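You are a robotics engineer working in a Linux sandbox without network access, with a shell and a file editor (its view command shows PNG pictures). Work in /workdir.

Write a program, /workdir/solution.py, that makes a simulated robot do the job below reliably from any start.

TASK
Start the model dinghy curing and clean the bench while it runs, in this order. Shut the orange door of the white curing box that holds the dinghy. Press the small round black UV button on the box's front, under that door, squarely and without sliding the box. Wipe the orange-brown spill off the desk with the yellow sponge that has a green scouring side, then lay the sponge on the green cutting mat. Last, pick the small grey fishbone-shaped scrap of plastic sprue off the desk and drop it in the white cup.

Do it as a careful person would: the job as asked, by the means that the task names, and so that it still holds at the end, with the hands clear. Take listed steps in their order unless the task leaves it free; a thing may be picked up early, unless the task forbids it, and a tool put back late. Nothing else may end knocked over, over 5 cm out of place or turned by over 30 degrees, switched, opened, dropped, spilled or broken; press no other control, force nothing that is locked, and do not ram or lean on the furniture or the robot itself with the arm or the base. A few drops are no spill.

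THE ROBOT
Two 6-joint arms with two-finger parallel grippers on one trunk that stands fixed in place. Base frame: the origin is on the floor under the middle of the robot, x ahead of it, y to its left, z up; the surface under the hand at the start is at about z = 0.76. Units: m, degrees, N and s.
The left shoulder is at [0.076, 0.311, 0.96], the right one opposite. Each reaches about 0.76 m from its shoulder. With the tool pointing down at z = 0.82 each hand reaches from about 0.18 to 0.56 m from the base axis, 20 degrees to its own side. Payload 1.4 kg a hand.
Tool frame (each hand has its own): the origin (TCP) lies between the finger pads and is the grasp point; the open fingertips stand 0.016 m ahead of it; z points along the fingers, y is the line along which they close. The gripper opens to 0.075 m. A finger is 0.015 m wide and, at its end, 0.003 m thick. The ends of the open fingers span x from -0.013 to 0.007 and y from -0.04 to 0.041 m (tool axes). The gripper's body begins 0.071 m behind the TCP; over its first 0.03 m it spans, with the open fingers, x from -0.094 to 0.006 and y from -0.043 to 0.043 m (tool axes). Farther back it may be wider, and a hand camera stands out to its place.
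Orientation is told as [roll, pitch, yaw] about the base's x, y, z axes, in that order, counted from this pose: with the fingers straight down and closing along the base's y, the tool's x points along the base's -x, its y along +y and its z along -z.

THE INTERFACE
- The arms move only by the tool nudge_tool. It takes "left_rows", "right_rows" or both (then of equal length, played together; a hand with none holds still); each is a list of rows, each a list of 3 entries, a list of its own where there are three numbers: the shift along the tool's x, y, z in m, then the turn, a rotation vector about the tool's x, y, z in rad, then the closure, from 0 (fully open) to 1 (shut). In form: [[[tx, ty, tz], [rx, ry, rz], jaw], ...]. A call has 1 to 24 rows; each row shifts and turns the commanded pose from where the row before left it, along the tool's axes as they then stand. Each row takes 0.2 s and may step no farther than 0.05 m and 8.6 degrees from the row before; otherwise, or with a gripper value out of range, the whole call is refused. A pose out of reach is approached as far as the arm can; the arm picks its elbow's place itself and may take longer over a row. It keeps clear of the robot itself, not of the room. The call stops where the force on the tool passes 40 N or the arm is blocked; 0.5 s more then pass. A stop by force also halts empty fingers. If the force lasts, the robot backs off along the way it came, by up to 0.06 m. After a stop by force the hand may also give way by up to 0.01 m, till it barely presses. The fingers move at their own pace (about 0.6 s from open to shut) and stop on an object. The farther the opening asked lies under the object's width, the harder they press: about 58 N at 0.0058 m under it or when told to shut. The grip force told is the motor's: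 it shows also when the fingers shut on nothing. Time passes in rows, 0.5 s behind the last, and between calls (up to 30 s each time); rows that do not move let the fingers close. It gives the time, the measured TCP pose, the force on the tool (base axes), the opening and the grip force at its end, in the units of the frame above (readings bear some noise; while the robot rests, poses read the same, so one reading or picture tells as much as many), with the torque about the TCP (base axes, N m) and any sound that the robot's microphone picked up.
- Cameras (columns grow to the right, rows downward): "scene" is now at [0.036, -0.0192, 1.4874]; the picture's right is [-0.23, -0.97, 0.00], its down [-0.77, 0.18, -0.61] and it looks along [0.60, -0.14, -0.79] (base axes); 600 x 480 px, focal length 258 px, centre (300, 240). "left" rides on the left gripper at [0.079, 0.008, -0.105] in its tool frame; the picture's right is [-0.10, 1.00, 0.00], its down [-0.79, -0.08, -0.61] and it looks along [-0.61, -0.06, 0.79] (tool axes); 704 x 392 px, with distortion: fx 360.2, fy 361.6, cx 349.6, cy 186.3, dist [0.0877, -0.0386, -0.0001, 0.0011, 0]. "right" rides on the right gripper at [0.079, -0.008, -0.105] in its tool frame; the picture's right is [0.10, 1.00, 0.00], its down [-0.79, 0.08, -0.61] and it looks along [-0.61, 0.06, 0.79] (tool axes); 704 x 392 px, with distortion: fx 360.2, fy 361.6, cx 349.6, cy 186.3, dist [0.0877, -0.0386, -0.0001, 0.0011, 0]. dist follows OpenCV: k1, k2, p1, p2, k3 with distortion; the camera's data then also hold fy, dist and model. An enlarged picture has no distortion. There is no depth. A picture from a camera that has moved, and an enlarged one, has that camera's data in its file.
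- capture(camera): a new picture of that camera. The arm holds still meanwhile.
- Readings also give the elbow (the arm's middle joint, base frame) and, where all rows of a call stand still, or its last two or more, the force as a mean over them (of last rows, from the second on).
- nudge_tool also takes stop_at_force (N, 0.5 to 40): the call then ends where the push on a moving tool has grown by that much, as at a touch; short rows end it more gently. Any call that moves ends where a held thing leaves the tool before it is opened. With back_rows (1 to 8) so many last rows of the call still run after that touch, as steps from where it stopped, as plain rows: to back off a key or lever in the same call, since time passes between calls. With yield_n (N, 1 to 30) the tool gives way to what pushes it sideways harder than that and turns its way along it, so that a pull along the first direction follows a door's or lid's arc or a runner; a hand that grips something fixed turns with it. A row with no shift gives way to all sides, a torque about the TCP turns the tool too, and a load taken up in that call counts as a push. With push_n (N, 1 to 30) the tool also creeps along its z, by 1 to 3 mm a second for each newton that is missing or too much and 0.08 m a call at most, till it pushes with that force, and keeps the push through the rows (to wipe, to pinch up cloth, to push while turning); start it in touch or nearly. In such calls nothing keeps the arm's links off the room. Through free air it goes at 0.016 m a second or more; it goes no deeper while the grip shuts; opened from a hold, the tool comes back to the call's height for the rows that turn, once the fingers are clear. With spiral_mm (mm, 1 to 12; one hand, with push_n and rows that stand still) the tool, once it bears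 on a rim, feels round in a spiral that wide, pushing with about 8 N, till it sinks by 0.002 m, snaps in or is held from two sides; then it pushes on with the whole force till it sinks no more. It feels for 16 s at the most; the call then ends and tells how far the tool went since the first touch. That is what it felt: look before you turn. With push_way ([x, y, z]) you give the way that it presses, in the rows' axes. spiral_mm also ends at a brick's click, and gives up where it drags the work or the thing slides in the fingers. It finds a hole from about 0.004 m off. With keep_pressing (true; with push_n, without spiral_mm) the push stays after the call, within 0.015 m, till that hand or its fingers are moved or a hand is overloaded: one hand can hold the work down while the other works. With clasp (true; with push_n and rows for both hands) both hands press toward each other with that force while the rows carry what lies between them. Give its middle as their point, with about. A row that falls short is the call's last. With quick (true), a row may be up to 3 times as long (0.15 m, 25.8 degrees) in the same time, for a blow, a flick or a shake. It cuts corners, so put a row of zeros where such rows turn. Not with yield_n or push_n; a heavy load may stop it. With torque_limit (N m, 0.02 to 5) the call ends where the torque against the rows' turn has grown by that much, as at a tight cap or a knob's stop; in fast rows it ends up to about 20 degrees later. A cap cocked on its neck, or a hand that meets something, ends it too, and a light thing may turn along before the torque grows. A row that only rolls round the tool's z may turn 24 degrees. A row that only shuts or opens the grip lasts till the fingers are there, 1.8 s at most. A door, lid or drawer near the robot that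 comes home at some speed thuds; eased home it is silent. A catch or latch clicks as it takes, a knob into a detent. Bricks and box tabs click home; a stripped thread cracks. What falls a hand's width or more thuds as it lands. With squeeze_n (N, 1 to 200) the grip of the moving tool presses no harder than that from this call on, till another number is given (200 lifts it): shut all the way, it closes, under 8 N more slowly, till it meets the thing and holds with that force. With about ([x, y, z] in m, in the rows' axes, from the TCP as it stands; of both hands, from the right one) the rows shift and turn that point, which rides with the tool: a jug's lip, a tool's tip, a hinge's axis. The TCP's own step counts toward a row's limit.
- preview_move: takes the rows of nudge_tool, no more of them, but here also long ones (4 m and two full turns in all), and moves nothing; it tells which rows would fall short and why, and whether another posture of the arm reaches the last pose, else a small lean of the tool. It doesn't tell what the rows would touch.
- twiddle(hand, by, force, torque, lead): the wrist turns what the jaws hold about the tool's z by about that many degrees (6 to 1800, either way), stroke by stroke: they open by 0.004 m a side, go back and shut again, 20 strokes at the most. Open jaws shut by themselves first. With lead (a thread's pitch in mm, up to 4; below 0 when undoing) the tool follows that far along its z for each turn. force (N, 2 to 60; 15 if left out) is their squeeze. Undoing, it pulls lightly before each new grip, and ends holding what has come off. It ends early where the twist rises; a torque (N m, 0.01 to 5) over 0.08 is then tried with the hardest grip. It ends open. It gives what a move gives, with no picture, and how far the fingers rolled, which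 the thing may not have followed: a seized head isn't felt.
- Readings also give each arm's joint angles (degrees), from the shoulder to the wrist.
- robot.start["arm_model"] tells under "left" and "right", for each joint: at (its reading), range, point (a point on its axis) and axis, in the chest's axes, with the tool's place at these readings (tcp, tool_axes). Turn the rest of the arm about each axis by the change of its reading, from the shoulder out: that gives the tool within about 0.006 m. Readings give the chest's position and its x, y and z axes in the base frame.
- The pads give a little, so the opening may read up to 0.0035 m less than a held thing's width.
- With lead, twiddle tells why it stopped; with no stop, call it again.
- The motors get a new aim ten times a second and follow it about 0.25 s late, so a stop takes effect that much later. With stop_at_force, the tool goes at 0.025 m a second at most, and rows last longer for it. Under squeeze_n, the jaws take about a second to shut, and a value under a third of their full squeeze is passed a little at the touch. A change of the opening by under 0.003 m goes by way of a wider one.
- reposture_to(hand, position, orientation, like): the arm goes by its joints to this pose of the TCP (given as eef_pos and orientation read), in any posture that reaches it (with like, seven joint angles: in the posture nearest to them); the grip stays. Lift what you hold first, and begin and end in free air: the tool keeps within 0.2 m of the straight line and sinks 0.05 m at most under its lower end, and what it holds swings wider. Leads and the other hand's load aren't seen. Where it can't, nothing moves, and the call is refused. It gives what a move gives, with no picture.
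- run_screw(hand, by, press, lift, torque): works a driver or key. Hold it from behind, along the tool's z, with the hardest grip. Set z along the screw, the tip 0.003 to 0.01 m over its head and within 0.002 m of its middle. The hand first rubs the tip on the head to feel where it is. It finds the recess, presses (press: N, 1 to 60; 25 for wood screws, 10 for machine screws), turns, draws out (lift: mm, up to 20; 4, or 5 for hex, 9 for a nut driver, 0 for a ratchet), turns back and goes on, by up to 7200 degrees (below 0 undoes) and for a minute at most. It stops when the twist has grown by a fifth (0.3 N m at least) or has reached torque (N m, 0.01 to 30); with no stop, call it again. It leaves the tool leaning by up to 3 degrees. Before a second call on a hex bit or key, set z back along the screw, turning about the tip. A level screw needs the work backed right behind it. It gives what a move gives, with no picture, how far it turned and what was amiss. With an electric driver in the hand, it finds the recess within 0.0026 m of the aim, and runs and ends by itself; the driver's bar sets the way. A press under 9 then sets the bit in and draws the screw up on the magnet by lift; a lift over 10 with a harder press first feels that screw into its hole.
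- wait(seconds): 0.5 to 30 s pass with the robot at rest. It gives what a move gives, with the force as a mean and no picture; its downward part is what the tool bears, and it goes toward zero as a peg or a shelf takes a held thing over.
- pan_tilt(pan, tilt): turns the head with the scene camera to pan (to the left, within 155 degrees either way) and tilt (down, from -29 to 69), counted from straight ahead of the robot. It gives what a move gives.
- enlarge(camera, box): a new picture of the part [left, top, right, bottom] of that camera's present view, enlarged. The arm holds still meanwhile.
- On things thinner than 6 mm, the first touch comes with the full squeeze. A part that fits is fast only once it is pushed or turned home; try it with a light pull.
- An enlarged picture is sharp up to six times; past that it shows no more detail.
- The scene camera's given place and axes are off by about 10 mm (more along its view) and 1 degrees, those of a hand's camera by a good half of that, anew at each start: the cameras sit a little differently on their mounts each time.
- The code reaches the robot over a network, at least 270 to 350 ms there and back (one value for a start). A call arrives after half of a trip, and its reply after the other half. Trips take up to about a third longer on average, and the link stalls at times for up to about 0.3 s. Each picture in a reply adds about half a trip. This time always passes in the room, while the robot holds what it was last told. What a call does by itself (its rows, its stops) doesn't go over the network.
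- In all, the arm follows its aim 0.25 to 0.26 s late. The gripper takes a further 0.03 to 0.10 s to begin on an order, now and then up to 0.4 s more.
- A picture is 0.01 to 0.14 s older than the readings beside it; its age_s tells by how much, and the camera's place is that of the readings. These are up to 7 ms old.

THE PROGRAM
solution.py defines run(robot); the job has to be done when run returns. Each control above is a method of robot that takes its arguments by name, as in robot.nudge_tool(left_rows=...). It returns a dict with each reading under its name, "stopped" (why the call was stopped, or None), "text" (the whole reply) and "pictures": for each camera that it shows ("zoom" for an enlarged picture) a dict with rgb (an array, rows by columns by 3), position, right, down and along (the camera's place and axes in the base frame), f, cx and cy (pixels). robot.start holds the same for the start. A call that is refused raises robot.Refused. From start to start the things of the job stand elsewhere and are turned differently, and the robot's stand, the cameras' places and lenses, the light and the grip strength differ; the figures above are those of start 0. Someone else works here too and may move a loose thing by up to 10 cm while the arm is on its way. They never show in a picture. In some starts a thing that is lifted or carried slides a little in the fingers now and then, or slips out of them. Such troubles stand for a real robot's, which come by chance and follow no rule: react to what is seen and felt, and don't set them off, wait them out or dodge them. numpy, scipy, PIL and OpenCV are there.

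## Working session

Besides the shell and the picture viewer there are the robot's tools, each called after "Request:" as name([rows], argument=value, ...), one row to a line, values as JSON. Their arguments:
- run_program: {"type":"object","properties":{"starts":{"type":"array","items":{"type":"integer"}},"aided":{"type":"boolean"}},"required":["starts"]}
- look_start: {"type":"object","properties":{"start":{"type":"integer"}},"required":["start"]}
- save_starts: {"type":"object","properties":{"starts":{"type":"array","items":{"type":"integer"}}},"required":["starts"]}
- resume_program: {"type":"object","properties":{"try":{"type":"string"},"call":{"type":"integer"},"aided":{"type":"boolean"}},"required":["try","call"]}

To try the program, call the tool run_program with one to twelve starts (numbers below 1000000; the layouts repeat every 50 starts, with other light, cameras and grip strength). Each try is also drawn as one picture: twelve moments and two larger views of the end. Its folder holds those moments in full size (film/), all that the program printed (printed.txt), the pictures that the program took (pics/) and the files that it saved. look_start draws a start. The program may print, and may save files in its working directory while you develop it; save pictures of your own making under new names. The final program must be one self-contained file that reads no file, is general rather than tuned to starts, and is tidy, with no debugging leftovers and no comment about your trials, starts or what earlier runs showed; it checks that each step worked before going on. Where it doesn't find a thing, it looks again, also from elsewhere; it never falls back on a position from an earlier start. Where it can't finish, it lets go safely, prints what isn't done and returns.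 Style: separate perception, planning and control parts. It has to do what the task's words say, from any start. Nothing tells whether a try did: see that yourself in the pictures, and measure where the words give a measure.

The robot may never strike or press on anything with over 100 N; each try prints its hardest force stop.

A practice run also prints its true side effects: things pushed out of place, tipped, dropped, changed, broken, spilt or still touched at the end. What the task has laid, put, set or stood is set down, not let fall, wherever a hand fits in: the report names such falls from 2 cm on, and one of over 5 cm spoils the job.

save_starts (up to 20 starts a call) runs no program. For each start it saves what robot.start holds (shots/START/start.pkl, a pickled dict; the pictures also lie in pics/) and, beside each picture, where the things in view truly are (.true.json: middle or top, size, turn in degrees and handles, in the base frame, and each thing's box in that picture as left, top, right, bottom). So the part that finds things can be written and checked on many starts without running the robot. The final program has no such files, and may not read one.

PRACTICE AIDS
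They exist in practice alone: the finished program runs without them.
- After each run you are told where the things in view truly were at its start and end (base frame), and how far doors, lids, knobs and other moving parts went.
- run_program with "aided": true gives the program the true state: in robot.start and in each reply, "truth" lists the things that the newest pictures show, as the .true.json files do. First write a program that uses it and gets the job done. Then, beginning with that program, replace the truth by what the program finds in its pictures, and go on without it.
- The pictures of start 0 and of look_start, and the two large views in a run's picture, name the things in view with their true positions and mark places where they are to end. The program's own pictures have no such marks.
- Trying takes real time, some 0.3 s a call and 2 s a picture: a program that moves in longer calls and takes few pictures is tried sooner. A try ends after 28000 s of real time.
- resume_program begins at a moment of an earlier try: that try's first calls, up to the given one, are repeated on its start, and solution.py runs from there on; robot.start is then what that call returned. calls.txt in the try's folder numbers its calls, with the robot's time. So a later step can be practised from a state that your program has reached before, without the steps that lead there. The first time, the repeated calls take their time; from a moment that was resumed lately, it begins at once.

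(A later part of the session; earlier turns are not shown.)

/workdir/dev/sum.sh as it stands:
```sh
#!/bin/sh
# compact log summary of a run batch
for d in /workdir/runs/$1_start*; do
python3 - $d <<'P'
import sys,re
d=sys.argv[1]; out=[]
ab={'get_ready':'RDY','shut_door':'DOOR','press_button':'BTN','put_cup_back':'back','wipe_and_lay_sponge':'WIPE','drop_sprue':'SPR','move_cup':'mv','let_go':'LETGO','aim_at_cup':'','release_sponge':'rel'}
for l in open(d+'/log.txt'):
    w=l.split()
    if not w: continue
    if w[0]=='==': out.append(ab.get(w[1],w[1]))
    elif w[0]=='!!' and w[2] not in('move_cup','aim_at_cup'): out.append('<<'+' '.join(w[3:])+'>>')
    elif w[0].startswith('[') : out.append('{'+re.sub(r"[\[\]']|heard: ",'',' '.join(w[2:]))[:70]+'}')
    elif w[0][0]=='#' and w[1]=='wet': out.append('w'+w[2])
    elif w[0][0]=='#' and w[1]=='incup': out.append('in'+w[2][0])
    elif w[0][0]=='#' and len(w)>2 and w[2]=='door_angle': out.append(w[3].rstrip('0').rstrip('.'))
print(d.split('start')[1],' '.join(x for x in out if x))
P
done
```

Request:
run_program(starts=[400,402,406,408,370,371,375,376,378,383,385,389])

```text
start 400: the program ran to its end; ended at 385 s after 210 calls; force stops 0; side effects: none; picture: runs/050_start400/film.png
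truly, at the start (base frame, m): curing box door middle [0.616, 0.154, 0.881], turned to 50.0 degrees (shut 0.0, open 110.0); curing box start button middle [0.698, 0.055, 0.787], slid to -0.0 (shut 0.0, open 0.002); sponge middle [0.512, -0.048, 0.776]; work mat top [0.5, -0.28, 0.763], turned -90.0 degrees; scrap sprue middle [0.511, 0.146, 0.762], turned 154.0 degrees; mixing cup middle [0.633, -0.037, 0.79], turned -126.0 degrees; work mat middle [0.5, -0.28, 0.761], turned -90.0 degrees
truly, at the end (base frame, m): curing box door middle [0.696, 0.116, 0.881], turned to 0.0 degrees (shut 0.0, open 110.0); curing box start button middle [0.698, 0.055, 0.787], slid to -0.0 (shut 0.0, open 0.002); sponge middle [0.467, -0.202, 0.779]; work mat top [0.5, -0.28, 0.763], turned -90.0 degrees; scrap sprue middle [0.651, -0.119, 0.788], turned 142.0 degrees; mixing cup middle [0.65, -0.117, 0.79], turned -125.0 degrees
truly, parts that move: curing box door turns from 0 (shut) to 110 (open) degrees: 50 at the start, -0 to 50 on the way, 0 at the end; curing box start button slides from 0 (shut) to 2 (open) mm: -0 at the start, -0 to 1.5 on the way, -0 at the end; parts scale tare button slides from 0 (shut) to 2 (open) mm: -0 at the start, -0 to -0 on the way, -0 at the end; charger start button slides from 0 (shut) to 2 (open) mm: -0 at the start, -0 to -0 on the way, -0 at the end
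Trouble: the cup is not where it was
Trouble: the sprue does not go into the cup
Trouble: the sprue does not go into the cup
All done.

start 402: the program ran to its end; ended at 340 s after 190 calls; force stops 0; side effects: none; picture: runs/050_start402/film.png
truly, at the start (base frame, m): curing box door middle [0.566, 0.204, 0.881], turned to 50.0 degrees (shut 0.0, open 110.0); curing box start button middle [0.648, 0.105, 0.787], slid to -0.0 (shut 0.0, open 0.002); sponge middle [0.418, -0.001, 0.776]; work mat top [0.45, -0.23, 0.763], turned -90.0 degrees; scrap sprue middle [0.302, 0.269, 0.762], turned 111.0 degrees; mixing cup middle [0.503, 0.111, 0.79], turned -35.0 degrees; work mat middle [0.45, -0.23, 0.761], turned -90.0 degrees
truly, at the end (base frame, m): curing box door middle [0.646, 0.166, 0.881], turned to 0.0 degrees (shut 0.0, open 110.0); curing box start button middle [0.648, 0.105, 0.787], slid to -0.0 (shut 0.0, open 0.002); sponge middle [0.41, -0.154, 0.779]; work mat top [0.45, -0.23, 0.763], turned -90.0 degrees; scrap sprue middle [0.578, 0.094, 0.794], turned -125.0 degrees; mixing cup middle [0.573, 0.09, 0.79], turned -39.0 degrees; work mat middle [0.45, -0.23, 0.761], turned -90.0 degrees; spare rudder middle [0.4, -0.83, 0.762], turned -90.0 degrees
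truly, parts that move: curing box door turns from 0 (shut) to 110 (open) degrees: 50 at the start, -0 to 50 on the way, 0 at the end; curing box start button slides from 0 (shut) to 2 (open) mm: -0 at the start, -0 to 1.5 on the way, -0 at the end; charger start button slides from 0 (shut) to 2 (open) mm: -0 at the start, -0 to -0 on the way, -0 at the end; parts scale tare button slides from 0 (shut) to 2 (open) mm: -0 at the start, -0 to -0 on the way, -0 at the end
Trouble: the cup is not where it was
All done.

start 406: the program ran to its end; ended at 313 s after 177 calls; force stops 0; side effects: none; picture: runs/050_start406/film.png
truly, at the start (base frame, m): curing box door middle [0.566, 0.204, 0.881], turned to 50.0 degrees (shut 0.0, open 110.0); curing box start button middle [0.648, 0.105, 0.787], slid to -0.0 (shut 0.0, open 0.002); sponge middle [0.425, -0.016, 0.776]; work mat top [0.45, -0.23, 0.763], turned -90.0 degrees; scrap sprue middle [0.326, 0.258, 0.762], turned -132.0 degrees; mixing cup middle [0.602, 0.041, 0.79], turned 104.0 degrees; work mat middle [0.45, -0.23, 0.761], turned -90.0 degrees
truly, at the end (base frame, m): curing box door middle [0.646, 0.166, 0.881], turned to 0.0 degrees (shut 0.0, open 110.0); curing box start button middle [0.648, 0.105, 0.787], slid to -0.0 (shut 0.0, open 0.002); sponge middle [0.45, -0.158, 0.779]; work mat top [0.45, -0.23, 0.763], turned -90.0 degrees; scrap sprue middle [0.61, 0.053, 0.793], turned -138.0 degrees; mixing cup middle [0.607, 0.041, 0.79], turned 104.0 degrees; spare rudder middle [0.4, -0.83, 0.762], turned -90.0 degrees
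truly, parts that move: curing box door turns from 0 (shut) to 110 (open) degrees: 50 at the start, -0 to 50 on the way, 0 at the end; curing box start button slides from 0 (shut) to 2 (open) mm: -0 at the start, -0 to 1.5 on the way, -0 at the end; parts scale tare button slides from 0 (shut) to 2 (open) mm: -0 at the start, -0 to -0 on the way, -0 at the end; charger start button slides from 0 (shut) to 2 (open) mm: -0 at the start, -0 to -0 on the way, -0 at the end
All done.

start 408: the program ran to its end; ended at 344 s after 180 calls; force stops 0; side effects: none; picture: runs/050_start408/film.png
truly, at the start (base frame, m): curing box door middle [0.616, 0.254, 0.881], turned to 50.0 degrees (shut 0.0, open 110.0); sponge middle [0.427, 0.076, 0.776]; work mat top [0.5, -0.18, 0.763], turned -90.0 degrees; scrap sprue middle [0.387, 0.313, 0.762], turned -106.0 degrees; mixing cup middle [0.617, 0.124, 0.79], turned 96.0 degrees; work mat middle [0.5, -0.18, 0.761], turned -90.0 degrees
truly, at the end (base frame, m): curing box door middle [0.696, 0.216, 0.881], turned to 0.0 degrees (shut 0.0, open 110.0); curing box start button middle [0.698, 0.155, 0.787], slid to -0.0 (shut 0.0, open 0.002); sponge middle [0.465, -0.102, 0.779]; work mat top [0.5, -0.18, 0.763], turned -90.0 degrees; scrap sprue middle [0.621, 0.118, 0.788], turned -155.0 degrees; mixing cup middle [0.619, 0.118, 0.79], turned 95.0 degrees; spare rudder middle [0.45, -0.78, 0.762], turned -90.0 degrees
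truly, parts that move: curing box door turns from 0 (shut) to 110 (open) degrees: 50 at the start, -0 to 50 on the way, 0 at the end; curing box start button slides from 0 (shut) to 2 (open) mm: -0 at the start, -0 to 1.5 on the way, -0 at the end; parts scale tare button slides from 0 (shut) to 2 (open) mm: -0 at the start, -0 to -0 on the way, -0 at the end; charger start button slides from 0 (shut) to 2 (open) mm: -0 at the start, -0 to -0 on the way, -0 at the end
Trouble: the cup is not where it was
All done.

start 370: the program ran to its end; ended at 324 s after 175 calls; force stops 0; side effects: none; picture: runs/050_start370/film.png
truly, at the start (base frame, m): curing box door middle [0.566, 0.204, 0.881], turned to 50.0 degrees (shut 0.0, open 110.0); curing box start button middle [0.648, 0.105, 0.787], slid to -0.0 (shut 0.0, open 0.002); sponge middle [0.374, -0.019, 0.776]; work mat top [0.45, -0.23, 0.763], turned -90.0 degrees; scrap sprue middle [0.32, 0.266, 0.762], turned -177.0 degrees; mixing cup middle [0.58, 0.004, 0.79], turned 0.0 degrees; work mat middle [0.45, -0.23, 0.761], turned -90.0 degrees
truly, at the end (base frame, m): curing box door middle [0.646, 0.166, 0.881], turned to 0.0 degrees (shut 0.0, open 110.0); sponge middle [0.446, -0.227, 0.779]; work mat top [0.45, -0.23, 0.763], turned -90.0 degrees; scrap sprue middle [0.616, -0.087, 0.788], turned -162.0 degrees; mixing cup middle [0.614, -0.089, 0.79], turned 0.0 degrees; spare rudder middle [0.4, -0.83, 0.762], turned -90.0 degrees
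truly, parts that move: curing box door turns from 0 (shut) to 110 (open) degrees: 50 at the start, -0 to 50 on the way, 0 at the end; curing box start button slides from 0 (shut) to 2 (open) mm: -0 at the start, -0 to 1.5 on the way, -0 at the end; parts scale tare button slides from 0 (shut) to 2 (open) mm: -0 at the start, -0 to -0 on the way, -0 at the end; charger start button slides from 0 (shut) to 2 (open) mm: -0 at the start, -0 to -0 on the way, -0 at the end
Trouble: the cup is not where it was
Trouble: the sponge has been moved
All done.

start 371: the program ran to its end; ended at 359 s after 188 calls; force stops 0; side effects: none; picture: runs/050_start371/film.png
truly, at the start (base frame, m): curing box door middle [0.616, 0.204, 0.881], turned to 50.0 degrees (shut 0.0, open 110.0); sponge middle [0.426, -0.007, 0.776]; work mat top [0.5, -0.23, 0.763], turned -90.0 degrees; scrap sprue middle [0.564, 0.21, 0.762], turned -25.0 degrees; mixing cup middle [0.614, 0.048, 0.79], turned 117.0 degrees; work mat middle [0.5, -0.23, 0.761], turned -90.0 degrees
truly, at the end (base frame, m): curing box door middle [0.696, 0.166, 0.881], turned to 0.0 degrees (shut 0.0, open 110.0); curing box start button middle [0.698, 0.105, 0.787], slid to -0.0 (shut 0.0, open 0.002); sponge middle [0.463, -0.154, 0.779]; work mat top [0.5, -0.23, 0.763], turned -90.0 degrees; scrap sprue middle [0.64, 0.098, 0.788], turned -6.0 degrees; mixing cup middle [0.638, 0.098, 0.79], turned 101.0 degrees
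truly, parts that move: curing box door turns from 0 (shut) to 110 (open) degrees: 50 at the start, -0 to 50 on the way, 0 at the end; curing box start button slides from 0 (shut) to 2 (open) mm: -0 at the start, -0 to 1.5 on the way, -0 at the end; parts scale tare button slides from 0 (shut) to 2 (open) mm: -0 at the start, -0 to -0 on the way, -0 at the end; charger start button slides from 0 (shut) to 2 (open) mm: -0 at the start, -0 to -0 on the way, -0 at the end
Trouble: the cup is not where it was
All done.

start 375: the program ran to its end; ended at 324 s after 178 calls; force stops 0; side effects: none; picture: runs/050_start375/film.png
truly, at the start (base frame, m): curing box door middle [0.616, 0.204, 0.881], turned to 50.0 degrees (shut 0.0, open 110.0); sponge middle [0.365, 0.005, 0.776]; work mat top [0.5, -0.23, 0.763], turned -90.0 degrees; scrap sprue middle [0.526, 0.243, 0.762], turned 82.0 degrees; mixing cup middle [0.642, 0.1, 0.79], turned -75.0 degrees; work mat middle [0.5, -0.23, 0.761], turned -90.0 degrees
truly, at the end (base frame, m): curing box door middle [0.696, 0.166, 0.881], turned to 0.0 degrees (shut 0.0, open 110.0); curing box start button middle [0.698, 0.105, 0.787], slid to -0.0 (shut 0.0, open 0.002); sponge middle [0.467, -0.151, 0.779]; work mat top [0.5, -0.23, 0.763], turned -90.0 degrees; scrap sprue middle [0.655, 0.103, 0.792], turned 31.0 degrees; mixing cup middle [0.646, 0.097, 0.79], turned -75.0 degrees
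truly, parts that move: curing box door turns from 0 (shut) to 110 (open) degrees: 50 at the start, -0 to 50 on the way, 0 at the end; curing box start button slides from 0 (shut) to 2 (open) mm: -0 at the start, -0 to 1.5 on the way, -0 at the end; parts scale tare button slides from 0 (shut) to 2 (open) mm: -0 at the start, -0 to -0 on the way, -0 at the end; charger start button slides from 0 (shut) to 2 (open) mm: -0 at the start, -0 to -0 on the way, -0 at the end
All done.

start 376: the program ran to its end; ended at 373 s after 207 calls; force stops 0; side effects: none; picture: runs/050_start376/film.png
truly, at the start (base frame, m): curing box door middle [0.516, 0.154, 0.881], turned to 50.0 degrees (shut 0.0, open 110.0); sponge middle [0.255, -0.05, 0.776]; work mat top [0.4, -0.28, 0.763], turned -90.0 degrees; scrap sprue middle [0.384, 0.167, 0.762], turned 81.0 degrees; mixing cup middle [0.489, 0.042, 0.79], turned 118.0 degrees; work mat middle [0.4, -0.28, 0.761], turned -90.0 degrees; resin dinghy middle [0.69, 0.12, 0.823], turned -90.0 degrees
truly, at the end (base frame, m): curing box door middle [0.596, 0.116, 0.881], turned to 0.0 degrees (shut 0.0, open 110.0); curing box start button middle [0.598, 0.055, 0.787], slid to -0.0 (shut 0.0, open 0.002); sponge middle [0.404, -0.277, 0.779]; work mat top [0.4, -0.28, 0.763], turned -90.0 degrees; scrap sprue middle [0.482, 0.043, 0.793], turned 133.0 degrees; mixing cup middle [0.492, 0.039, 0.79], turned 118.0 degrees; work mat middle [0.4, -0.28, 0.761], turned -90.0 degrees
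truly, parts that move: curing box door turns from 0 (shut) to 110 (open) degrees: 50 at the start, -0 to 50 on the way, 0 at the end; curing box start button slides from 0 (shut) to 2 (open) mm: -0 at the start, -0 to 1.5 on the way, -0 at the end; parts scale tare button slides from 0 (shut) to 2 (open) mm: -0 at the start, -0 to -0 on the way, -0 at the end; charger start button slides from 0 (shut) to 2 (open) mm: -0 at the start, -0 to -0 on the way, -0 at the end
Trouble: there is no way to carry the sponge
All done.

start 378: the program ran to its end; ended at 339 s after 184 calls; force stops 0; side effects: none; picture: runs/050_start378/film.png
truly, at the start (base frame, m): curing box door middle [0.566, 0.254, 0.881], turned to 50.0 degrees (shut 0.0, open 110.0); sponge middle [0.394, 0.035, 0.776]; scrap sprue middle [0.446, 0.252, 0.762], turned -176.0 degrees; mixing cup middle [0.582, 0.056, 0.79], turned 76.0 degrees; work mat middle [0.45, -0.18, 0.761], turned -90.0 degrees
truly, at the end (base frame, m): curing box door middle [0.646, 0.216, 0.881], turned to 0.0 degrees (shut 0.0, open 110.0); curing box start button middle [0.648, 0.155, 0.787], slid to -0.0 (shut 0.0, open 0.002); sponge middle [0.421, -0.11, 0.779]; work mat top [0.45, -0.18, 0.763], turned -90.0 degrees; scrap sprue middle [0.587, 0.051, 0.788], turned 158.0 degrees; mixing cup middle [0.586, 0.053, 0.79], turned 77.0 degrees; spare rudder middle [0.4, -0.78, 0.762], turned -90.0 degrees
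truly, parts that move: curing box door turns from 0 (shut) to 110 (open) degrees: 50 at the start, -0 to 50 on the way, 0 at the end; curing box start button slides from 0 (shut) to 2 (open) mm: -0 at the start, -0 to 1.5 on the way, -0 at the end; parts scale tare button slides from 0 (shut) to 2 (open) mm: -0 at the start, -0 to -0 on the way, -0 at the end; charger start button slides from 0 (shut) to 2 (open) mm: -0 at the start, -0 to -0 on the way, -0 at the end
Trouble: the cup is not where it was
All done.

start 383: the program ran to its end; ended at 313 s after 176 calls; force stops 0; side effects: none; picture: runs/050_start383/film.png
truly, at the start (base frame, m): curing box door middle [0.616, 0.254, 0.881], turned to 50.0 degrees (shut 0.0, open 110.0); curing box start button middle [0.698, 0.155, 0.787], slid to -0.0 (shut 0.0, open 0.002); sponge middle [0.405, 0.079, 0.776]; work mat top [0.5, -0.18, 0.763], turned -90.0 degrees; scrap sprue middle [0.416, 0.287, 0.762], turned -159.0 degrees; mixing cup middle [0.582, 0.087, 0.79], turned 91.0 degrees; work mat middle [0.5, -0.18, 0.761], turned -90.0 degrees
truly, at the end (base frame, m): curing box door middle [0.696, 0.216, 0.881], turned to 0.0 degrees (shut 0.0, open 110.0); curing box start button middle [0.698, 0.155, 0.787], slid to -0.0 (shut 0.0, open 0.002); sponge middle [0.462, -0.102, 0.779]; work mat top [0.5, -0.18, 0.763], turned -90.0 degrees; scrap sprue middle [0.586, 0.082, 0.788], turned 145.0 degrees; mixing cup middle [0.584, 0.082, 0.79], turned 92.0 degrees; spare rudder middle [0.45, -0.78, 0.762], turned -90.0 degrees
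truly, parts that move: curing box door turns from 0 (shut) to 110 (open) degrees: 50 at the start, -0 to 50 on the way, 0 at the end; curing box start button slides from 0 (shut) to 2 (open) mm: -0 at the start, -0 to 1.5 on the way, -0 at the end; parts scale tare button slides from 0 (shut) to 2 (open) mm: -0 at the start, -0 to -0 on the way, -0 at the end; charger start button slides from 0 (shut) to 2 (open) mm: -0 at the start, -0 to -0 on the way, -0 at the end
All done.

start 385: the program ran to its end; ended at 358 s after 197 calls; force stops 0; side effects: none; picture: runs/050_start385/film.png
truly, at the start (base frame, m): curing box door middle [0.566, 0.204, 0.881], turned to 50.0 degrees (shut 0.0, open 110.0); curing box start button middle [0.648, 0.105, 0.787], slid to -0.0 (shut 0.0, open 0.002); sponge middle [0.422, -0.01, 0.776]; work mat top [0.45, -0.23, 0.763], turned -90.0 degrees; scrap sprue middle [0.385, 0.218, 0.762], turned 145.0 degrees; mixing cup middle [0.559, 0.048, 0.79], turned 50.0 degrees; work mat middle [0.45, -0.23, 0.761], turned -90.0 degrees
truly, at the end (base frame, m): curing box door middle [0.646, 0.166, 0.881], turned to 0.0 degrees (shut 0.0, open 110.0); curing box start button middle [0.648, 0.105, 0.787], slid to -0.0 (shut 0.0, open 0.002); sponge middle [0.419, -0.15, 0.779]; work mat top [0.45, -0.23, 0.763], turned -90.0 degrees; scrap sprue middle [0.598, 0.1, 0.788], turned 19.0 degrees; mixing cup middle [0.601, 0.1, 0.79], turned 55.0 degrees; spare rudder middle [0.4, -0.83, 0.762], turned -90.0 degrees
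truly, parts that move: curing box door turns from 0 (shut) to 110 (open) degrees: 50 at the start, -0 to 50 on the way, 0 at the end; curing box start button slides from 0 (shut) to 2 (open) mm: -0 at the start, -0 to 1.5 on the way, -0 at the end; parts scale tare button slides from 0 (shut) to 2 (open) mm: -0 at the start, -0 to -0 on the way, -0 at the end; charger start button slides from 0 (shut) to 2 (open) mm: -0 at the start, -0 to -0 on the way, -0 at the end
Trouble: the cup is not where it was
Trouble: there is no room to move the cup
All done.

start 389: the program ran to its end; ended at 337 s after 183 calls; force stops 0; side effects: none; picture: runs/050_start389/film.png
truly, at the start (base frame, m): curing box door middle [0.566, 0.154, 0.881], turned to 50.0 degrees (shut 0.0, open 110.0); sponge middle [0.383, -0.072, 0.776]; work mat top [0.45, -0.28, 0.763], turned -90.0 degrees; scrap sprue middle [0.32, 0.2, 0.762], turned 146.0 degrees; mixing cup middle [0.594, 0.024, 0.79], turned 129.0 degrees; work mat middle [0.45, -0.28, 0.761], turned -90.0 degrees
truly, at the end (base frame, m): curing box door middle [0.646, 0.116, 0.881], turned to 0.0 degrees (shut 0.0, open 110.0); curing box start button middle [0.648, 0.055, 0.787], slid to -0.0 (shut 0.0, open 0.002); sponge middle [0.45, -0.276, 0.779]; work mat top [0.45, -0.28, 0.763], turned -90.0 degrees; scrap sprue middle [0.588, 0.025, 0.793], turned -61.0 degrees; mixing cup middle [0.595, 0.015, 0.79], turned 128.0 degrees; work mat middle [0.45, -0.28, 0.761], turned -90.0 degrees
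truly, parts that move: curing box door turns from 0 (shut) to 110 (open) degrees: 50 at the start, -0 to 50 on the way, 0 at the end; curing box start button slides from 0 (shut) to 2 (open) mm: -0 at the start, -0 to 1.5 on the way, -0 at the end; parts scale tare button slides from 0 (shut) to 2 (open) mm: -0 at the start, -0 to -0 on the way, -0 at the end; charger start button slides from 0 (shut) to 2 (open) mm: -0 at the start, -0 to -0 on the way, -0 at the end
All done.
```

```bash
cd /workdir && dev/sum.sh 050 | cut -c1-330; echo; sed -n '/== drop_sprue/,$p' runs/050_start400/log.txt | cut -c1-150 | grep -v -E "^ #[0-9]+ t[0-9]+ sponge"
```

```text
370 RDY 50.25 w546 DOOR 50.25 mv <<the cup is not where it was>> LETGO DOOR 50.25 12.25 2.25 0.75 0.75 DOOR 1 BTN {click} BTN back WIPE <<the sponge has been moved>> LETGO WIPE w0 rel WIPE w0 rel WIPE w0 SPR SPR inT back LETGO
371 RDY 49.75 w590 DOOR 49.75 mv <<the cup is not where it was>> LETGO DOOR 49.75 mv DOOR 49.75 9.25 3 0.25 DOOR 0.5 BTN {click} BTN back mv back WIPE w0 rel WIPE w0 SPR SPR inT back LETGO
375 RDY 50 w596 DOOR 50 mv DOOR 50 10.5 3 0.5 0.5 DOOR 0.5 BTN {click} BTN back mv back WIPE w0 rel WIPE w0 SPR SPR inT back LETGO
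376 RDY 50.25 w589 DOOR 50.25 mv DOOR 50.25 12.5 3.25 {thud} 0.75 0.75 DOOR 0.75 BTN {click} BTN back mv back WIPE w5 <<there is no way to carry the sponge>> LETGO WIPE w0 rel WIPE w0 SPR SPR inT back LETGO
378 RDY 50 w546 DOOR 50 mv DOOR 50 11.5 3 0.75 0.75 DOOR 0.75 BTN {click} BTN back mv <<the cup is not where it was>> LETGO back mv back WIPE w0 rel WIPE w0 SPR SPR inT back LETGO
383 RDY 50 w599 DOOR 49.75 mv DOOR 50 11.75 3 0.5 0.25 DOOR 0.75 BTN {click} BTN back mv back WIPE w0 rel WIPE w0 SPR SPR inT back LETGO
385 RDY 50.25 w583 DOOR 50.25 mv <<the cup is not where it was>> LETGO DOOR 50.25 mv DOOR 50.25 11.5 3.75 1 1 DOOR 0.25 BTN {click} BTN back mv <<there is no room to move the cup>> LETGO WIPE w5 w0 rel WIPE w0 SPR SPR inT back mv back LETGO
389 RDY 49.75 w596 DOOR 49.75 mv DOOR 49.75 10 2.75 0.75 0.75 DOOR 0.75 BTN {click} BTN back mv back WIPE w1 rel WIPE w1 SPR SPR inT back LETGO
400 RDY 50 w556 DOOR 50 mv <<the cup is not where it was>> LETGO DOOR 50 12.25 2.75 0.5 0.5 DOOR 0.5 BTN {click} BTN back WIPE w0 rel WIPE w0 SPR <<the sprue does not go into the cup>> LETGO SPR <<the sprue does not go into the cup>> LETGO SPR SPR inT back LETGO
402 RDY 49.75 w586 DOOR 49.75 mv <<the cup is not where it was>> LETGO DOOR 49.75 mv DOOR 49.75 9.5 3.5 0.5 0.75 DOOR 1 BTN {click} BTN back mv back WIPE w0 rel WIPE w0 SPR SPR inT back LETGO
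406 RDY 50 w550 DOOR 49.75 mv DOOR 49.75 8.5 4 0.25 DOOR 0.25 BTN {click} BTN back mv back WIPE w0 rel WIPE w0 SPR SPR inT back LETGO
408 RDY 50 w585 DOOR 50 mv DOOR 50.25 8.75 4.5 0.25 DOOR 0.75 BTN {click} BTN back mv <<the cup is not where it was>> LETGO back mv back WIPE w0 rel WIPE w0 SPR SPR inT back LETGO

== drop_sprue t204 call 109
 #42 t204 cup [ 655.1 -114.2  760. ] 0 0.89
 #44 t204 sprue [513.6 151.3 760. ] -26 0.09
   111 ope l t208.6 pos [ 212.1  520.4 1012.9] err [ 2.6 -0.6 -0.1] lat -2.5 F [1.4, 1.3, 1.8] gap 0.0437 0.1
   112 fol l t212.8 pos [506.9 153.2 847.8] err [-1.4 -0.5  4.8] lat -1.1 F [0.0, 1.0, -0.1] gap 0.0437 0.1
 #45 t213 cup [ 655.5 -114.4  760. ] 0 0.91
 #46 t213 sprue* [514.5 152.8 758.5] -26 0.09
   115 fol l t215.5 pos [522.5 147.5 818.3] err [-0.3 -1.2  4.8] lat -1.2 F [-10.7, 3.5, -0.8] gap 0.0437 0.1
 #47 t216 sprue* [514.3 153.1 758.8] -26 0.09
   117 fol l t217.9 pos [530.6 144.7 787.7] err [-0.6 -0.1  5.1] lat -0.4 F [-7.1, 3.4, 0.6] gap 0.0437 0.0
   118 _tr l t219.0 pos [531.8 144.9 784.3] err [ 0.6 -0.   1.7] lat 0.3 F [-5.6, 2.2, 0.1] gap 0.0437 0.0
   119 fol l t220.6 pos [535.3 143.4 775.3] err [ 4.1 -1.4  6.6] lat 0.5 F [0.9, -0.6, 3.1] gap 0.0437 0.1
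   120 fol l t221.7 pos [535.5 143.8 775.8] err [ 4.3 -1.   2.5] lat 1.0 F [5.8, -1.4, 0.1] gap 0.0437 0.2
   121 shu l t224.8 pos [534.9 142.  775.5] err [ 3.7 -2.9  2.2] lat -1.0 F [2.1, -0.7, 1.7] gap 0.0253 15.9
   122 fol l t227.0 pos [529.  143.7 814.9] err [-2.2 -1.2 -9.7] lat -2.1 F [8.9, -2.4, -1.1] gap 0.0253 15.8
== aim_at_cup t227 call 122
   123 fol l t230.2 pos [ 557.5 -115.   856.3] err [ 1.1 -2.4  6.9] lat -1.3 F [8.0, -6.7, 0.8] gap 0.0253 16.0
 #48 t230 _cup* [ 663. -111.  762.] 0 0.78
   125 fol l t234.6 pos [ 666.8 -117.2  909.2] err [-1.1 -2.9  6.4] lat -3.0 F [-14.1, 9.8, 0.9] gap 0.0253 16.2
   126 _tr l t235.8 pos [ 668.4 -114.9  898.2] err [ 0.4 -0.5 -4.6] lat -0.2 F [10.9, -8.4, -0.8] gap 0.0253 16.2
   127 _tr l t236.8 pos [ 667.5 -114.   897.7] err [-0.4  0.4 -5.1] lat 0.1 F [2.5, -1.8, -1.5] gap 0.0253 16.5
   128 fol l t238.4 pos [ 669.3 -116.7  888. ] err [ 1.3 -2.3 13.3] lat -1.1 F [0.7, -0.1, 1.9] gap 0.0253 16.2
   129 _tr l t239.4 pos [ 669.  -115.2  878.8] err [ 1.1 -0.8  4.1] lat -0.0 F [8.7, -5.3, 0.8] gap 0.0253 16.2
   130 _tr l t240.4 pos [ 667.2 -114.5  870.5] err [-0.8 -0.1 -4.3] lat -0.5 F [-5.6, 3.3, 0.6] gap 0.0253 15.8
   131 fol l t242.6 pos [ 657.5 -107.4  828.3] err [ -3.5   2.1 -18.6] lat -0.3 F [10.9, -8.9, -2.5] gap 0.0253 16.1
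   132 fol l t245.0 pos [ 669.2 -116.4  900.8] err [ 1.3 -2.  -2. ] lat -0.9 F [8.4, -5.2, -0.7] gap 0.0253 16.1
!! Trouble drop_sprue the sprue does not go into the cup
== let_go t245 call 132
   134 fol l t250.9 pos [536.4 137.9 826.3] err [ 1.5 -4.1  5.8] lat -3.1 F [-14.6, 3.4, -0.8] gap 0.0253 15.6
   135 fol l t253.8 pos [539.  138.7 782.8] err [ 4.1 -3.3  9.4] lat -1.3 F [-0.8, -0.7, 1.7] gap 0.0253 16.0
   138 ope l t256.6 pos [537.6 139.2 777.9] err [ 2.8 -2.8  4.4] lat -1.4 F [2.0, -0.9, 0.7] gap 0.0752 0.0
   139 ope l t257.8 pos [537.6 139.3 777.8] err [ 2.8 -2.7  4.3] lat -1.3 F [2.7, -1.1, 0.1] gap 0.0752 0.1
   140 fol l t260.2 pos [527.9 143.2 846.9] err [ -1.2  -0.6 -10. ] lat -1.0 F [-7.5, 2.4, -3.5] gap 0.0752 0.1
   141 fol l t264.8 pos [ 215.6  523.6 1013. ] err [6.1 2.6 0.1] lat -3.5 F [2.8, 4.2, 2.6] gap 0.0752 0.1
== drop_sprue t265 call 141
 #51 t265 cup [ 652.9 -113.1  760. ] 0 0.86
 #53 t265 sprue [516.4 146.4 760. ] -27 0.09
 #54 t265 cup [ 652.9 -112.9  760. ] 0 0.86
 #56 t265 sprue [516.4 146.4 760. ] -27 0.09
   144 ope l t270.8 pos [ 214.6  523.  1013.2] err [5.2 2.  0.2] lat -3.1 F [1.5, 1.7, 0.4] gap 0.0449 0.0
   145 fol l t275.2 pos [510.9 149.7 848.3] err [-0.3  0.6  5.2] lat 0.4 F [-4.3, 1.8, 0.0] gap 0.0439 0.1
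 #57 t275 cup [ 653.1 -112.9  760. ] 0 0.92
 #58 t275 sprue* [516.7 148.8 759.1] -27 0.09
   148 fol l t277.9 pos [524.1 144.4 818.9] err [-0.8 -0.2  4.9] lat -0.6 F [-8.7, 2.3, -0.5] gap 0.0439 0.0
 #59 t278 sprue* [517.2 148.5 759.5] -28 0.09
   150 fol l t280.3 pos [534.4 140.3 787.7] err [0.5 0.4 4.4] lat 0.6 F [-8.7, 2.3, -0.4] gap 0.0439 0.1
   151 _tr l t281.4 pos [535.7 139.3 785.4] err [ 1.9 -0.5  2.1] lat 0.4 F [1.3, 0.0, 0.2] gap 0.0439 0.0
   152 fol l t283.0 pos [537.7 138.  775.2] err [ 3.8 -1.9  5.9] lat 0.1 F [-8.7, 2.5, 3.1] gap 0.0439 0.1
   153 fol l t284.0 pos [537.8 138.  775.6] err [ 3.9 -1.9  2.4] lat 0.2 F [-5.6, 2.7, 0.3] gap 0.0439 0.1
   154 shu l t286.9 pos [535.8 137.6 775.5] err [ 2.  -2.2  2.3] lat -1.1 F [-7.0, 3.5, 1.9] gap 0.025 17.3
   155 fol l t289.1 pos [532.5 139.6 814.1] err [ -1.4  -0.2 -11.2] lat -0.8 F [5.1, -1.2, -2.1] gap 0.025 17.2
== aim_at_cup t289 call 155
   156 fol l t292.1 pos [ 556.1 -112.5  847.3] err [ 1.9 -1.2 -2.1] lat 0.1 F [11.7, -10.6, -0.2] gap 0.025 16.7
 #60 t292 _cup* [ 661.6 -110.1  763.7] 0 0.79
   158 fol l t296.6 pos [ 665.5 -115.9  909.3] err [-1.  -2.3  4.9] lat -2.5 F [-14.1, 10.0, -0.5] gap 0.025 17.3
   159 _tr l t297.6 pos [ 667.2 -115.4  909.4] err [ 0.7 -1.9  5. ] lat -1.2 F [-0.2, -1.5, 1.2] gap 0.025 16.9
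   160 _tr l t298.6 pos [ 667.5 -114.4  905.1] err [ 1.  -0.9  0.7] lat -0.2 F [-6.3, 4.5, 1.7] gap 0.025 16.9
   161 fol l t300.2 pos [ 667.6 -116.2  886.1] err [ 1.  -2.7  9.7] lat -1.6 F [3.3, -2.6, 0.8] gap 0.025 16.7
   162 _tr l t301.2 pos [ 666.8 -114.5  875.7] err [ 0.3 -0.9 -0.7] lat -0.6 F [1.6, -1.5, 0.9] gap 0.025 17.1
   163 fol l t303.3 pos [ 658.3 -107.9  835.5] err [ -1.3   0.9 -13. ] lat -0.0 F [12.7, -9.6, -3.8] gap 0.025 17.0
   164 fol l t305.7 pos [ 666.5 -114.9  893.8] err [  0.   -1.4 -10.6] lat -1.1 F [-1.0, 1.7, -1.9] gap 0.025 16.9
!! Trouble drop_sprue the sprue does not go into the cup
== let_go t306 call 164
   166 fol l t311.6 pos [538.6 135.6 825.4] err [ 2.8 -2.   4.9] lat -0.5 F [5.4, -3.4, -0.1] gap 0.025 17.3
   167 fol l t314.5 pos [539.9 134.3 782. ] err [ 4.1 -3.3  8.6] lat -1.1 F [1.8, -0.9, 1.8] gap 0.025 17.0
   170 ope l t317.1 pos [538.2 135.3 777.9] err [ 2.4 -2.4  4.4] lat -1.0 F [-6.8, 1.6, 0.4] gap 0.075 0.1
   171 ope l t318.3 pos [538.2 135.3 777.8] err [ 2.4 -2.4  4.3] lat -1.0 F [-5.7, 3.2, 1.1] gap 0.075 0.1
   172 fol l t320.7 pos [528.8 139.  847.1] err [-1.6 -0.9 -9.9] lat -1.5 F [-6.2, 2.2, -1.8] gap 0.075 0.0
   173 fol l t325.4 pos [ 214.4  522.5 1011.8] err [ 5.   1.5 -1.2] lat -3.2 F [4.6, 4.7, 3.8] gap 0.075 0.0
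== drop_sprue t325 call 173
 #63 t325 cup [ 652.8 -113.1  760. ] 0 0.87
 #65 t325 sprue [519.1 141.9 760. ] -32 0.09
 #66 t325 cup [ 652.9 -112.9  760. ] 0 0.86
 #68 t325 sprue [519.1 141.9 760. ] -32 0.09
   176 ope l t330.6 pos [ 213.1  521.1 1011.7] err [ 3.7  0.  -1.3] lat -3.0 F [1.6, -0.2, -0.7] gap 0.0452 0.1
   177 fol l t334.6 pos [495.  156.7 834.5] err [-0.6  0.   2. ] lat -0.3 F [-2.4, 1.3, 1.4] gap 0.0437 0.2
 #69 t335 cup [ 653.1 -112.9  760. ] 0 0.92
 #70 t335 sprue* [520.2 143.3 758.2] -33 0.09
   180 fol l t337.3 pos [515.2 147.3 810.1] err [-0.4  1.   2.3] lat 0.6 F [-6.4, 2.0, 1.1] gap 0.0437 0.1
 #71 t337 sprue* [519.5 143.5 759.4] -33 0.09
   182 fol l t339.7 pos [531.7 136.7 785.4] err [0.  1.  3.4] lat 0.9 F [-3.3, 2.7, 1.0] gap 0.0437 0.0
   183 _tr l t340.7 pos [535.4 134.9 784.4] err [ 3.8 -0.8  2.4] lat 1.3 F [3.6, -1.2, 1.0] gap 0.0437 0.0
   184 _tr l t341.7 pos [534.5 134.  783.8] err [ 2.8 -1.7  1.7] lat 0.0 F [-0.7, 1.2, 1.4] gap 0.0437 0.1
   185 fol l t343.3 pos [534.8 133.7 775.2] err [ 3.1 -2.   7.2] lat -0.0 F [0.5, 0.7, 5.2] gap 0.0437 0.1
   186 fol l t344.3 pos [534.8 133.5 775.6] err [ 3.1 -2.2  2.4] lat -0.2 F [-0.5, 0.2, 2.2] gap 0.0437 0.0
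   187 shu l t347.4 pos [534.9 132.4 775.5] err [ 3.2 -3.3  2.3] lat -1.1 F [1.9, -0.5, 1.8] gap 0.0249 17.3
   188 fol l t349.6 pos [528.9 134.9 813.4] err [ -2.8  -0.9 -10.6] lat -2.2 F [-4.8, 2.2, -2.0] gap 0.0249 16.9
== aim_at_cup t350 call 188
   189 fol l t352.4 pos [ 556.1 -113.   855.6] err [ 1.9 -1.8  6.2] lat -0.4 F [7.2, -6.2, 0.9] gap 0.0249 17.0
 #72 t352 _cup* [ 659.5 -109.7  762.5] 0 0.78
   191 fol l t356.7 pos [ 668.2 -120.1  903. ] err [-1.  -3.6  5.8] lat -3.5 F [-13.8, 9.9, 1.5] gap 0.0249 17.4
   192 _tr l t357.7 pos [ 671.4 -118.3  905.6] err [ 2.2 -1.9  8.4] lat -0.3 F [2.3, -2.2, 1.7] gap 0.0249 16.6
   193 _tr l t358.7 pos [ 669.  -116.3  892.9] err [-0.3  0.1 -4.3] lat -0.1 F [1.5, -3.0, 1.4] gap 0.0249 17.4
   194 fol l t360.3 pos [ 669.3 -118.   872.4] err [ 0.1 -1.5  3.2] lat -1.2 F [-8.4, 6.0, 1.8] gap 0.0249 17.0
   195 _tr l t361.5 pos [ 671.  -118.9  875. ] err [ 1.7 -2.4  5.8] lat -1.0 F [8.4, -7.4, -0.7] gap 0.0249 16.9
   196 _tr l t362.5 pos [ 669.4 -117.8  869.7] err [ 0.2 -1.3  0.5] lat -1.0 F [5.5, -4.5, -0.2] gap 0.0249 16.7
   197 fol l t364.5 pos [ 658.5 -109.8  832.4] err [ -1.4   0.2 -10.9] lat -0.6 F [4.2, -3.8, -1.0] gap 0.0249 16.7
   200 ope l t367.3 pos [ 658.2 -110.1  832. ] err [ -1.8  -0.1 -11.3] lat -1.1 F [0.0, 0.2, 0.3] gap 0.0442 0.0
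   201 fol l t369.1 pos [ 658.2 -110.3  860.2] err [ -1.7  -0.3 -18. ] lat -1.2 F [0.2, -0.5, -2.1] gap 0.0442 0.0
   202 ope l t370.3 pos [ 658.2 -110.3  860.3] err [ -1.7  -0.3 -17.9] lat -1.2 F [-0.1, 0.2, -2.7] gap 0.0442 0.0
   203 fol l t372.7 pos [612.3 -78.7 885.1] err [  1.2  -1.5 -12. ] lat -0.5 F [5.2, -4.3, -1.5] gap 0.0442 0.1
== drop_sprue t373 call 203
   205 fol l t380.4 pos [ 216.4  521.1 1011.1] err [ 7.   0.1 -1.8] lat -5.7 F [2.6, 2.1, 0.8] gap 0.0442 0.0
 #75 t380 cup [ 652.4 -112.2  760. ] 0 0.87
 #77 t380 sprue None 0.04
 #78 t380 sprue None 0.04
 #79 t380 sprue None 0.04
 #80 incup True
== put_cup_back t380 call 209
== let_go t380 call 209
```

```bash
cd /workdir && python3 - <<'P'
import glob,re,numpy as np
R=[]
for f in sorted(glob.glob('runs/0[3-5]*/log.txt')):
    L=open(f).read().splitlines()
    for i,l in enumerate(L):
        if not l.startswith('== aim_at_cup'): continue
        seg=[]
        for m in L[i+1:]:
            if m.startswith(('==','!!')) or ' ope ' in m: end=m; break
            if ' pos ' in m: seg.append(m)
        if len(seg)<4: continue
        bad='does not go' in end
        if not bad and ' ope ' not in end: continue
        m=seg[-2] if bad else seg[-1]
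        v=[np.array(list(map(float,x.split()))) for x in re.findall(r'\[([^\]]*)\]',m)[:2]]
        side=1 if ' l t' in m else -1
        R.append((f.split('/')[1],np.hypot(v[0][0]-60,v[0][1]-300*side),v[1],bad,v[0][2]))
r=np.array([x[1] for x in R]); e=np.array([x[2] for x in R])
print(len(R))
for a,b in ((300,500),(500,550),(550,600),(600,650),(650,700),(700,800)):
    k=(r>a)&(r<=b)
    if k.any(): print(a,b,k.sum(),'z err',np.percentile(e[k,2],[0,10,50,90,100]).round(1),'xy',np.percentile(np.hypot(*e[k,:2].T),[50,90,100]).round(1),'z',np.percentile([x[4] for x,kk in zip(R,k) if kk],[0,50,100]).round())
for x in R:
    if x[3]: print(x)
P
echo; sed -n '/== wipe_and_lay_sponge/,/== drop_sprue/p' runs/050_start376/log.txt | cut -c1-140 | grep -v _tr | head -50; grep -E "==|!!|t[0-9]+ cup \[|sprue \[|sponge \[" runs/050_start385/log.txt | sed -n '20,36p' | cut -c1-100
```

```text
112
300 500 32 z err [-0.6  0.   0.8  1.8  2.4] xy [0.9 1.6 2.1] z [840. 847. 852.]
500 550 13 z err [-0.6  0.2  1.1  2.8  3.4] xy [1.1 1.3 1.9] z [840. 849. 852.]
550 600 27 z err [-1.2  0.2  1.8  2.7  3.6] xy [1.1 2.  2.8] z [842. 848. 860.]
600 650 16 z err [-0.7 -0.3  2.2  2.8  3.2] xy [1.3 2.1 2.6] z [841. 848. 854.]
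650 700 18 z err [-7.4 -0.7  2.3  3.1  3.4] xy [1.3 2.6 3.1] z [834. 848. 872.]
700 800 6 z err [-18.6 -15.8  -6.3   1.8   3.5] xy [1.5 3.  4.1] z [828. 841. 866.]
('050_start400', np.float64(723.1742597742262), array([ -3.5,   2.1, -18.6]), True, np.float64(828.3))
('050_start400', np.float64(724.1169104502393), array([ -1.3,   0.9, -13. ]), True, np.float64(835.5))

== wipe_and_lay_sponge t199 call 114
 #39 t199 cup [496.2  41.3 760. ] 0 0.80
 #40 t199 sponge [259.5 -51.7 760. ] -11 0.86
 #41 t199 sprue [388.1 167.2 760. ] 82 0.09
   116 ope r t203.1 pos [ 224.  -511.2 1015.4] err [-0.1  0.3 -1.9] lat 0.1 F [0.3, 1.0, -0.5] gap 0.0749 0.1
   117 fol r t207.2 pos [270.5 -53.2 861.5] err [1.4 0.4 4.5] lat 0.7 F [-3.7, -3.6, 1.1] gap 0.0749 0.1
 #42 t207 cup [496.4  41.1 760. ] 0 0.84
 #43 t207 sponge* [258.4 -51.2 774.2] -12 0.99
   120 fol r t209.8 pos [270.4 -52.  843.8] err [2.2 1.3 4.6] lat 1.7 F [0.7, -0.5, 2.2] gap 0.0749 0.1
 #44 t210 sponge* [258.7 -51.  773.7] -12 0.99
>> straddle
 #45 t217 sponge* [258.6 -50.4 773.7] -12 1.00
<< straddle
   132 shu r t224.0 pos [256.9 -51.1 799.2] err [-1.9 -0.2 -0.5] lat -0.6 F [0.8, -1.2, 1.9] gap 0.0432 9.2
   133 fol r t228.5 pos [257.2  49.2 822.7] err [ 1.5 -2.2  1.5] lat -1.2 F [-2.5, -4.1, 0.9] gap 0.0379 9.9
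 #47 t228 cup None 0.36
   136 fol r t238.7 pos [317.  107.3 804.4] err [-6.1 -8.8 13.2] lat -10.7 F [-7.1, -10.1, 3.9] gap 0.0382 10.0
   137 fol r t243.3 pos [379.   57.3 815.9] err [-4.2  1.2 -5.3] lat -3.5 F [6.5, 4.7, -2.7] gap 0.0379 9.2
 #48 wet 5
!! Trouble wipe_and_lay_sponge there is no way to carry the sponge
== let_go t243 call 138
   140 fol r t248.1 pos [383.5  60.2 806. ] err [0.4 4.2 8.9] lat 1.8 F [-1.3, -1.8, 2.1] gap 0.0381 9.4
   141 ope r t249.5 pos [383.7  60.5 805.1] err [0.5 4.4 7.9] lat 2.0 F [0.8, -0.5, 1.1] gap 0.0752 0.1
   142 ope r t250.8 pos [383.6  60.5 805. ] err [0.4 4.4 7.8] lat 1.9 F [-1.0, -0.3, 2.4] gap 0.0752 0.1
   143 fol r t253.2 pos [388.2  38.6 872.2] err [-1.9 -1.1 -8.7] lat -2.3 F [0.3, 0.3, -3.0] gap 0.0752 0.1
   144 fol r t257.7 pos [ 228.3 -512.4 1015. ] err [ 4.2 -0.9 -2.3] lat 2.9 F [2.2, -0.8, -0.3] gap 0.0752 0.0
== wipe_and_lay_sponge t258 call 144
 #49 t258 cup [496.2  41.1 760. ] 0 0.80
 #50 t258 sponge [399.  63. 760.] -71 0.90
 #51 t258 sprue [388.  167.2 760. ] 82 0.09
 #52 wet 0
   147 ope r t261.1 pos [ 228.2 -512.3 1014.9] err [ 4.1 -0.8 -2.4] lat 2.8 F [3.0, -2.4, 1.3] gap 0.0752 0.0
   149 fol r t270.4 pos [406.3  35.3 855.6] err [-1.5 -2.2  3.3] lat 2.1 F [-7.7, -8.8, -1.4] gap 0.0752 0.1
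 #53 t270 cup None 0.34
 #54 t270 sponge* [400.6  60.8 776.6] -72 0.95
   152 fol r t273.0 pos [402.8  47.9 845.3] err [-1.2 -2.6  4. ] lat 1.9 F [-8.5, -10.2, 0.2] gap 0.0752 0.1
 #55 t273 sponge* [400.2  61.5 776. ] -71 0.97
>> straddle
 #56 t280 sponge* [400.7  61.6 776.5] -71 0.97
<< straddle
   164 shu r t288.9 pos [400.5  61.6 801.8] err [ 0.3  0.1 -0.2] lat -0.3 F [-0.9, 0.8, 2.3] gap 0.0354 9.0
   166 fol r t297.6 pos [ 408.1 -280.3  824.2] err [-1.   2.2 -2.6] lat 2.3 F [1.9, 0.6, -0.3] gap 0.0316 9.0
   167 fol r t299.4 pos [ 409.9 -280.5  806.3] err [0.9 2.  4.5] lat 2.0 F [-1.0, 0.5, 2.0] gap 0.0316 9.7
== release_sponge t299 call 167
   168 ope r t300.9 pos [ 408.9 -281.5  804.3] err [-0.1  1.   2.5] lat 1.0 F [-2.1, 0.4, 1.1] gap 0.0752 0.1
   169 fol r t303.1 pos [ 400.  -281.6  845.4] err [-4.4 -0.  -5.4] lat 0.1 F [-0.2, -0.3, -2.5] gap 0.0752 0.1
   170 shu r t309.2 pos [ 402.  -281.3  847.9] err [-2.4  0.3 -3. ] lat 0.3 F [0.1, 0.3, -0.8] gap 0.0 0.1
   171 ope r t310.5 pos [ 402.  -281.3  847.8] err [-2.4  0.3 -3. ] lat 0.3 F [0.6, 0.3, -0.5] gap 0.0 0.1
   172 fol r t312.9 pos [ 389.3 -282.1  922. ] err [-2.7 -0.5 -4.9] lat -0.5 F [0.2, 0.7, -3.4] gap 0.0 0.1
== wipe_and_lay_sponge t313 call 172
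== shut_door t123 call 65
== press_button t127 call 67
 #28 t127 cup [608.3   3.7 760. ] 0 0.84
 #29 t127 sponge [427.2  -3.  760. ] 70 0.90
 #30 t127 sprue [388.8 225.9 760. ] -35 0.09
 #31 t137 cup [608.4   3.7 760. ] 0 0.89
== press_button t156 call 90
== put_cup_back t162 call 92
 #35 t162 cup [608.1   3.7 760. ] 0 0.86
 #36 t162 sponge [427.2  -3.  760. ] 70 0.89
 #37 t162 sprue [388.8 225.9 760. ] -35 0.09
== move_cup t162 call 93
!! Trouble move_cup there is no room to move the cup
!! Trouble put_cup_back there is no room to move the cup
== let_go t162 call 93
== wipe_and_lay_sponge t162 call 93
 #38 t162 cup [607.9   3.7 760. ] 0 0.85
```

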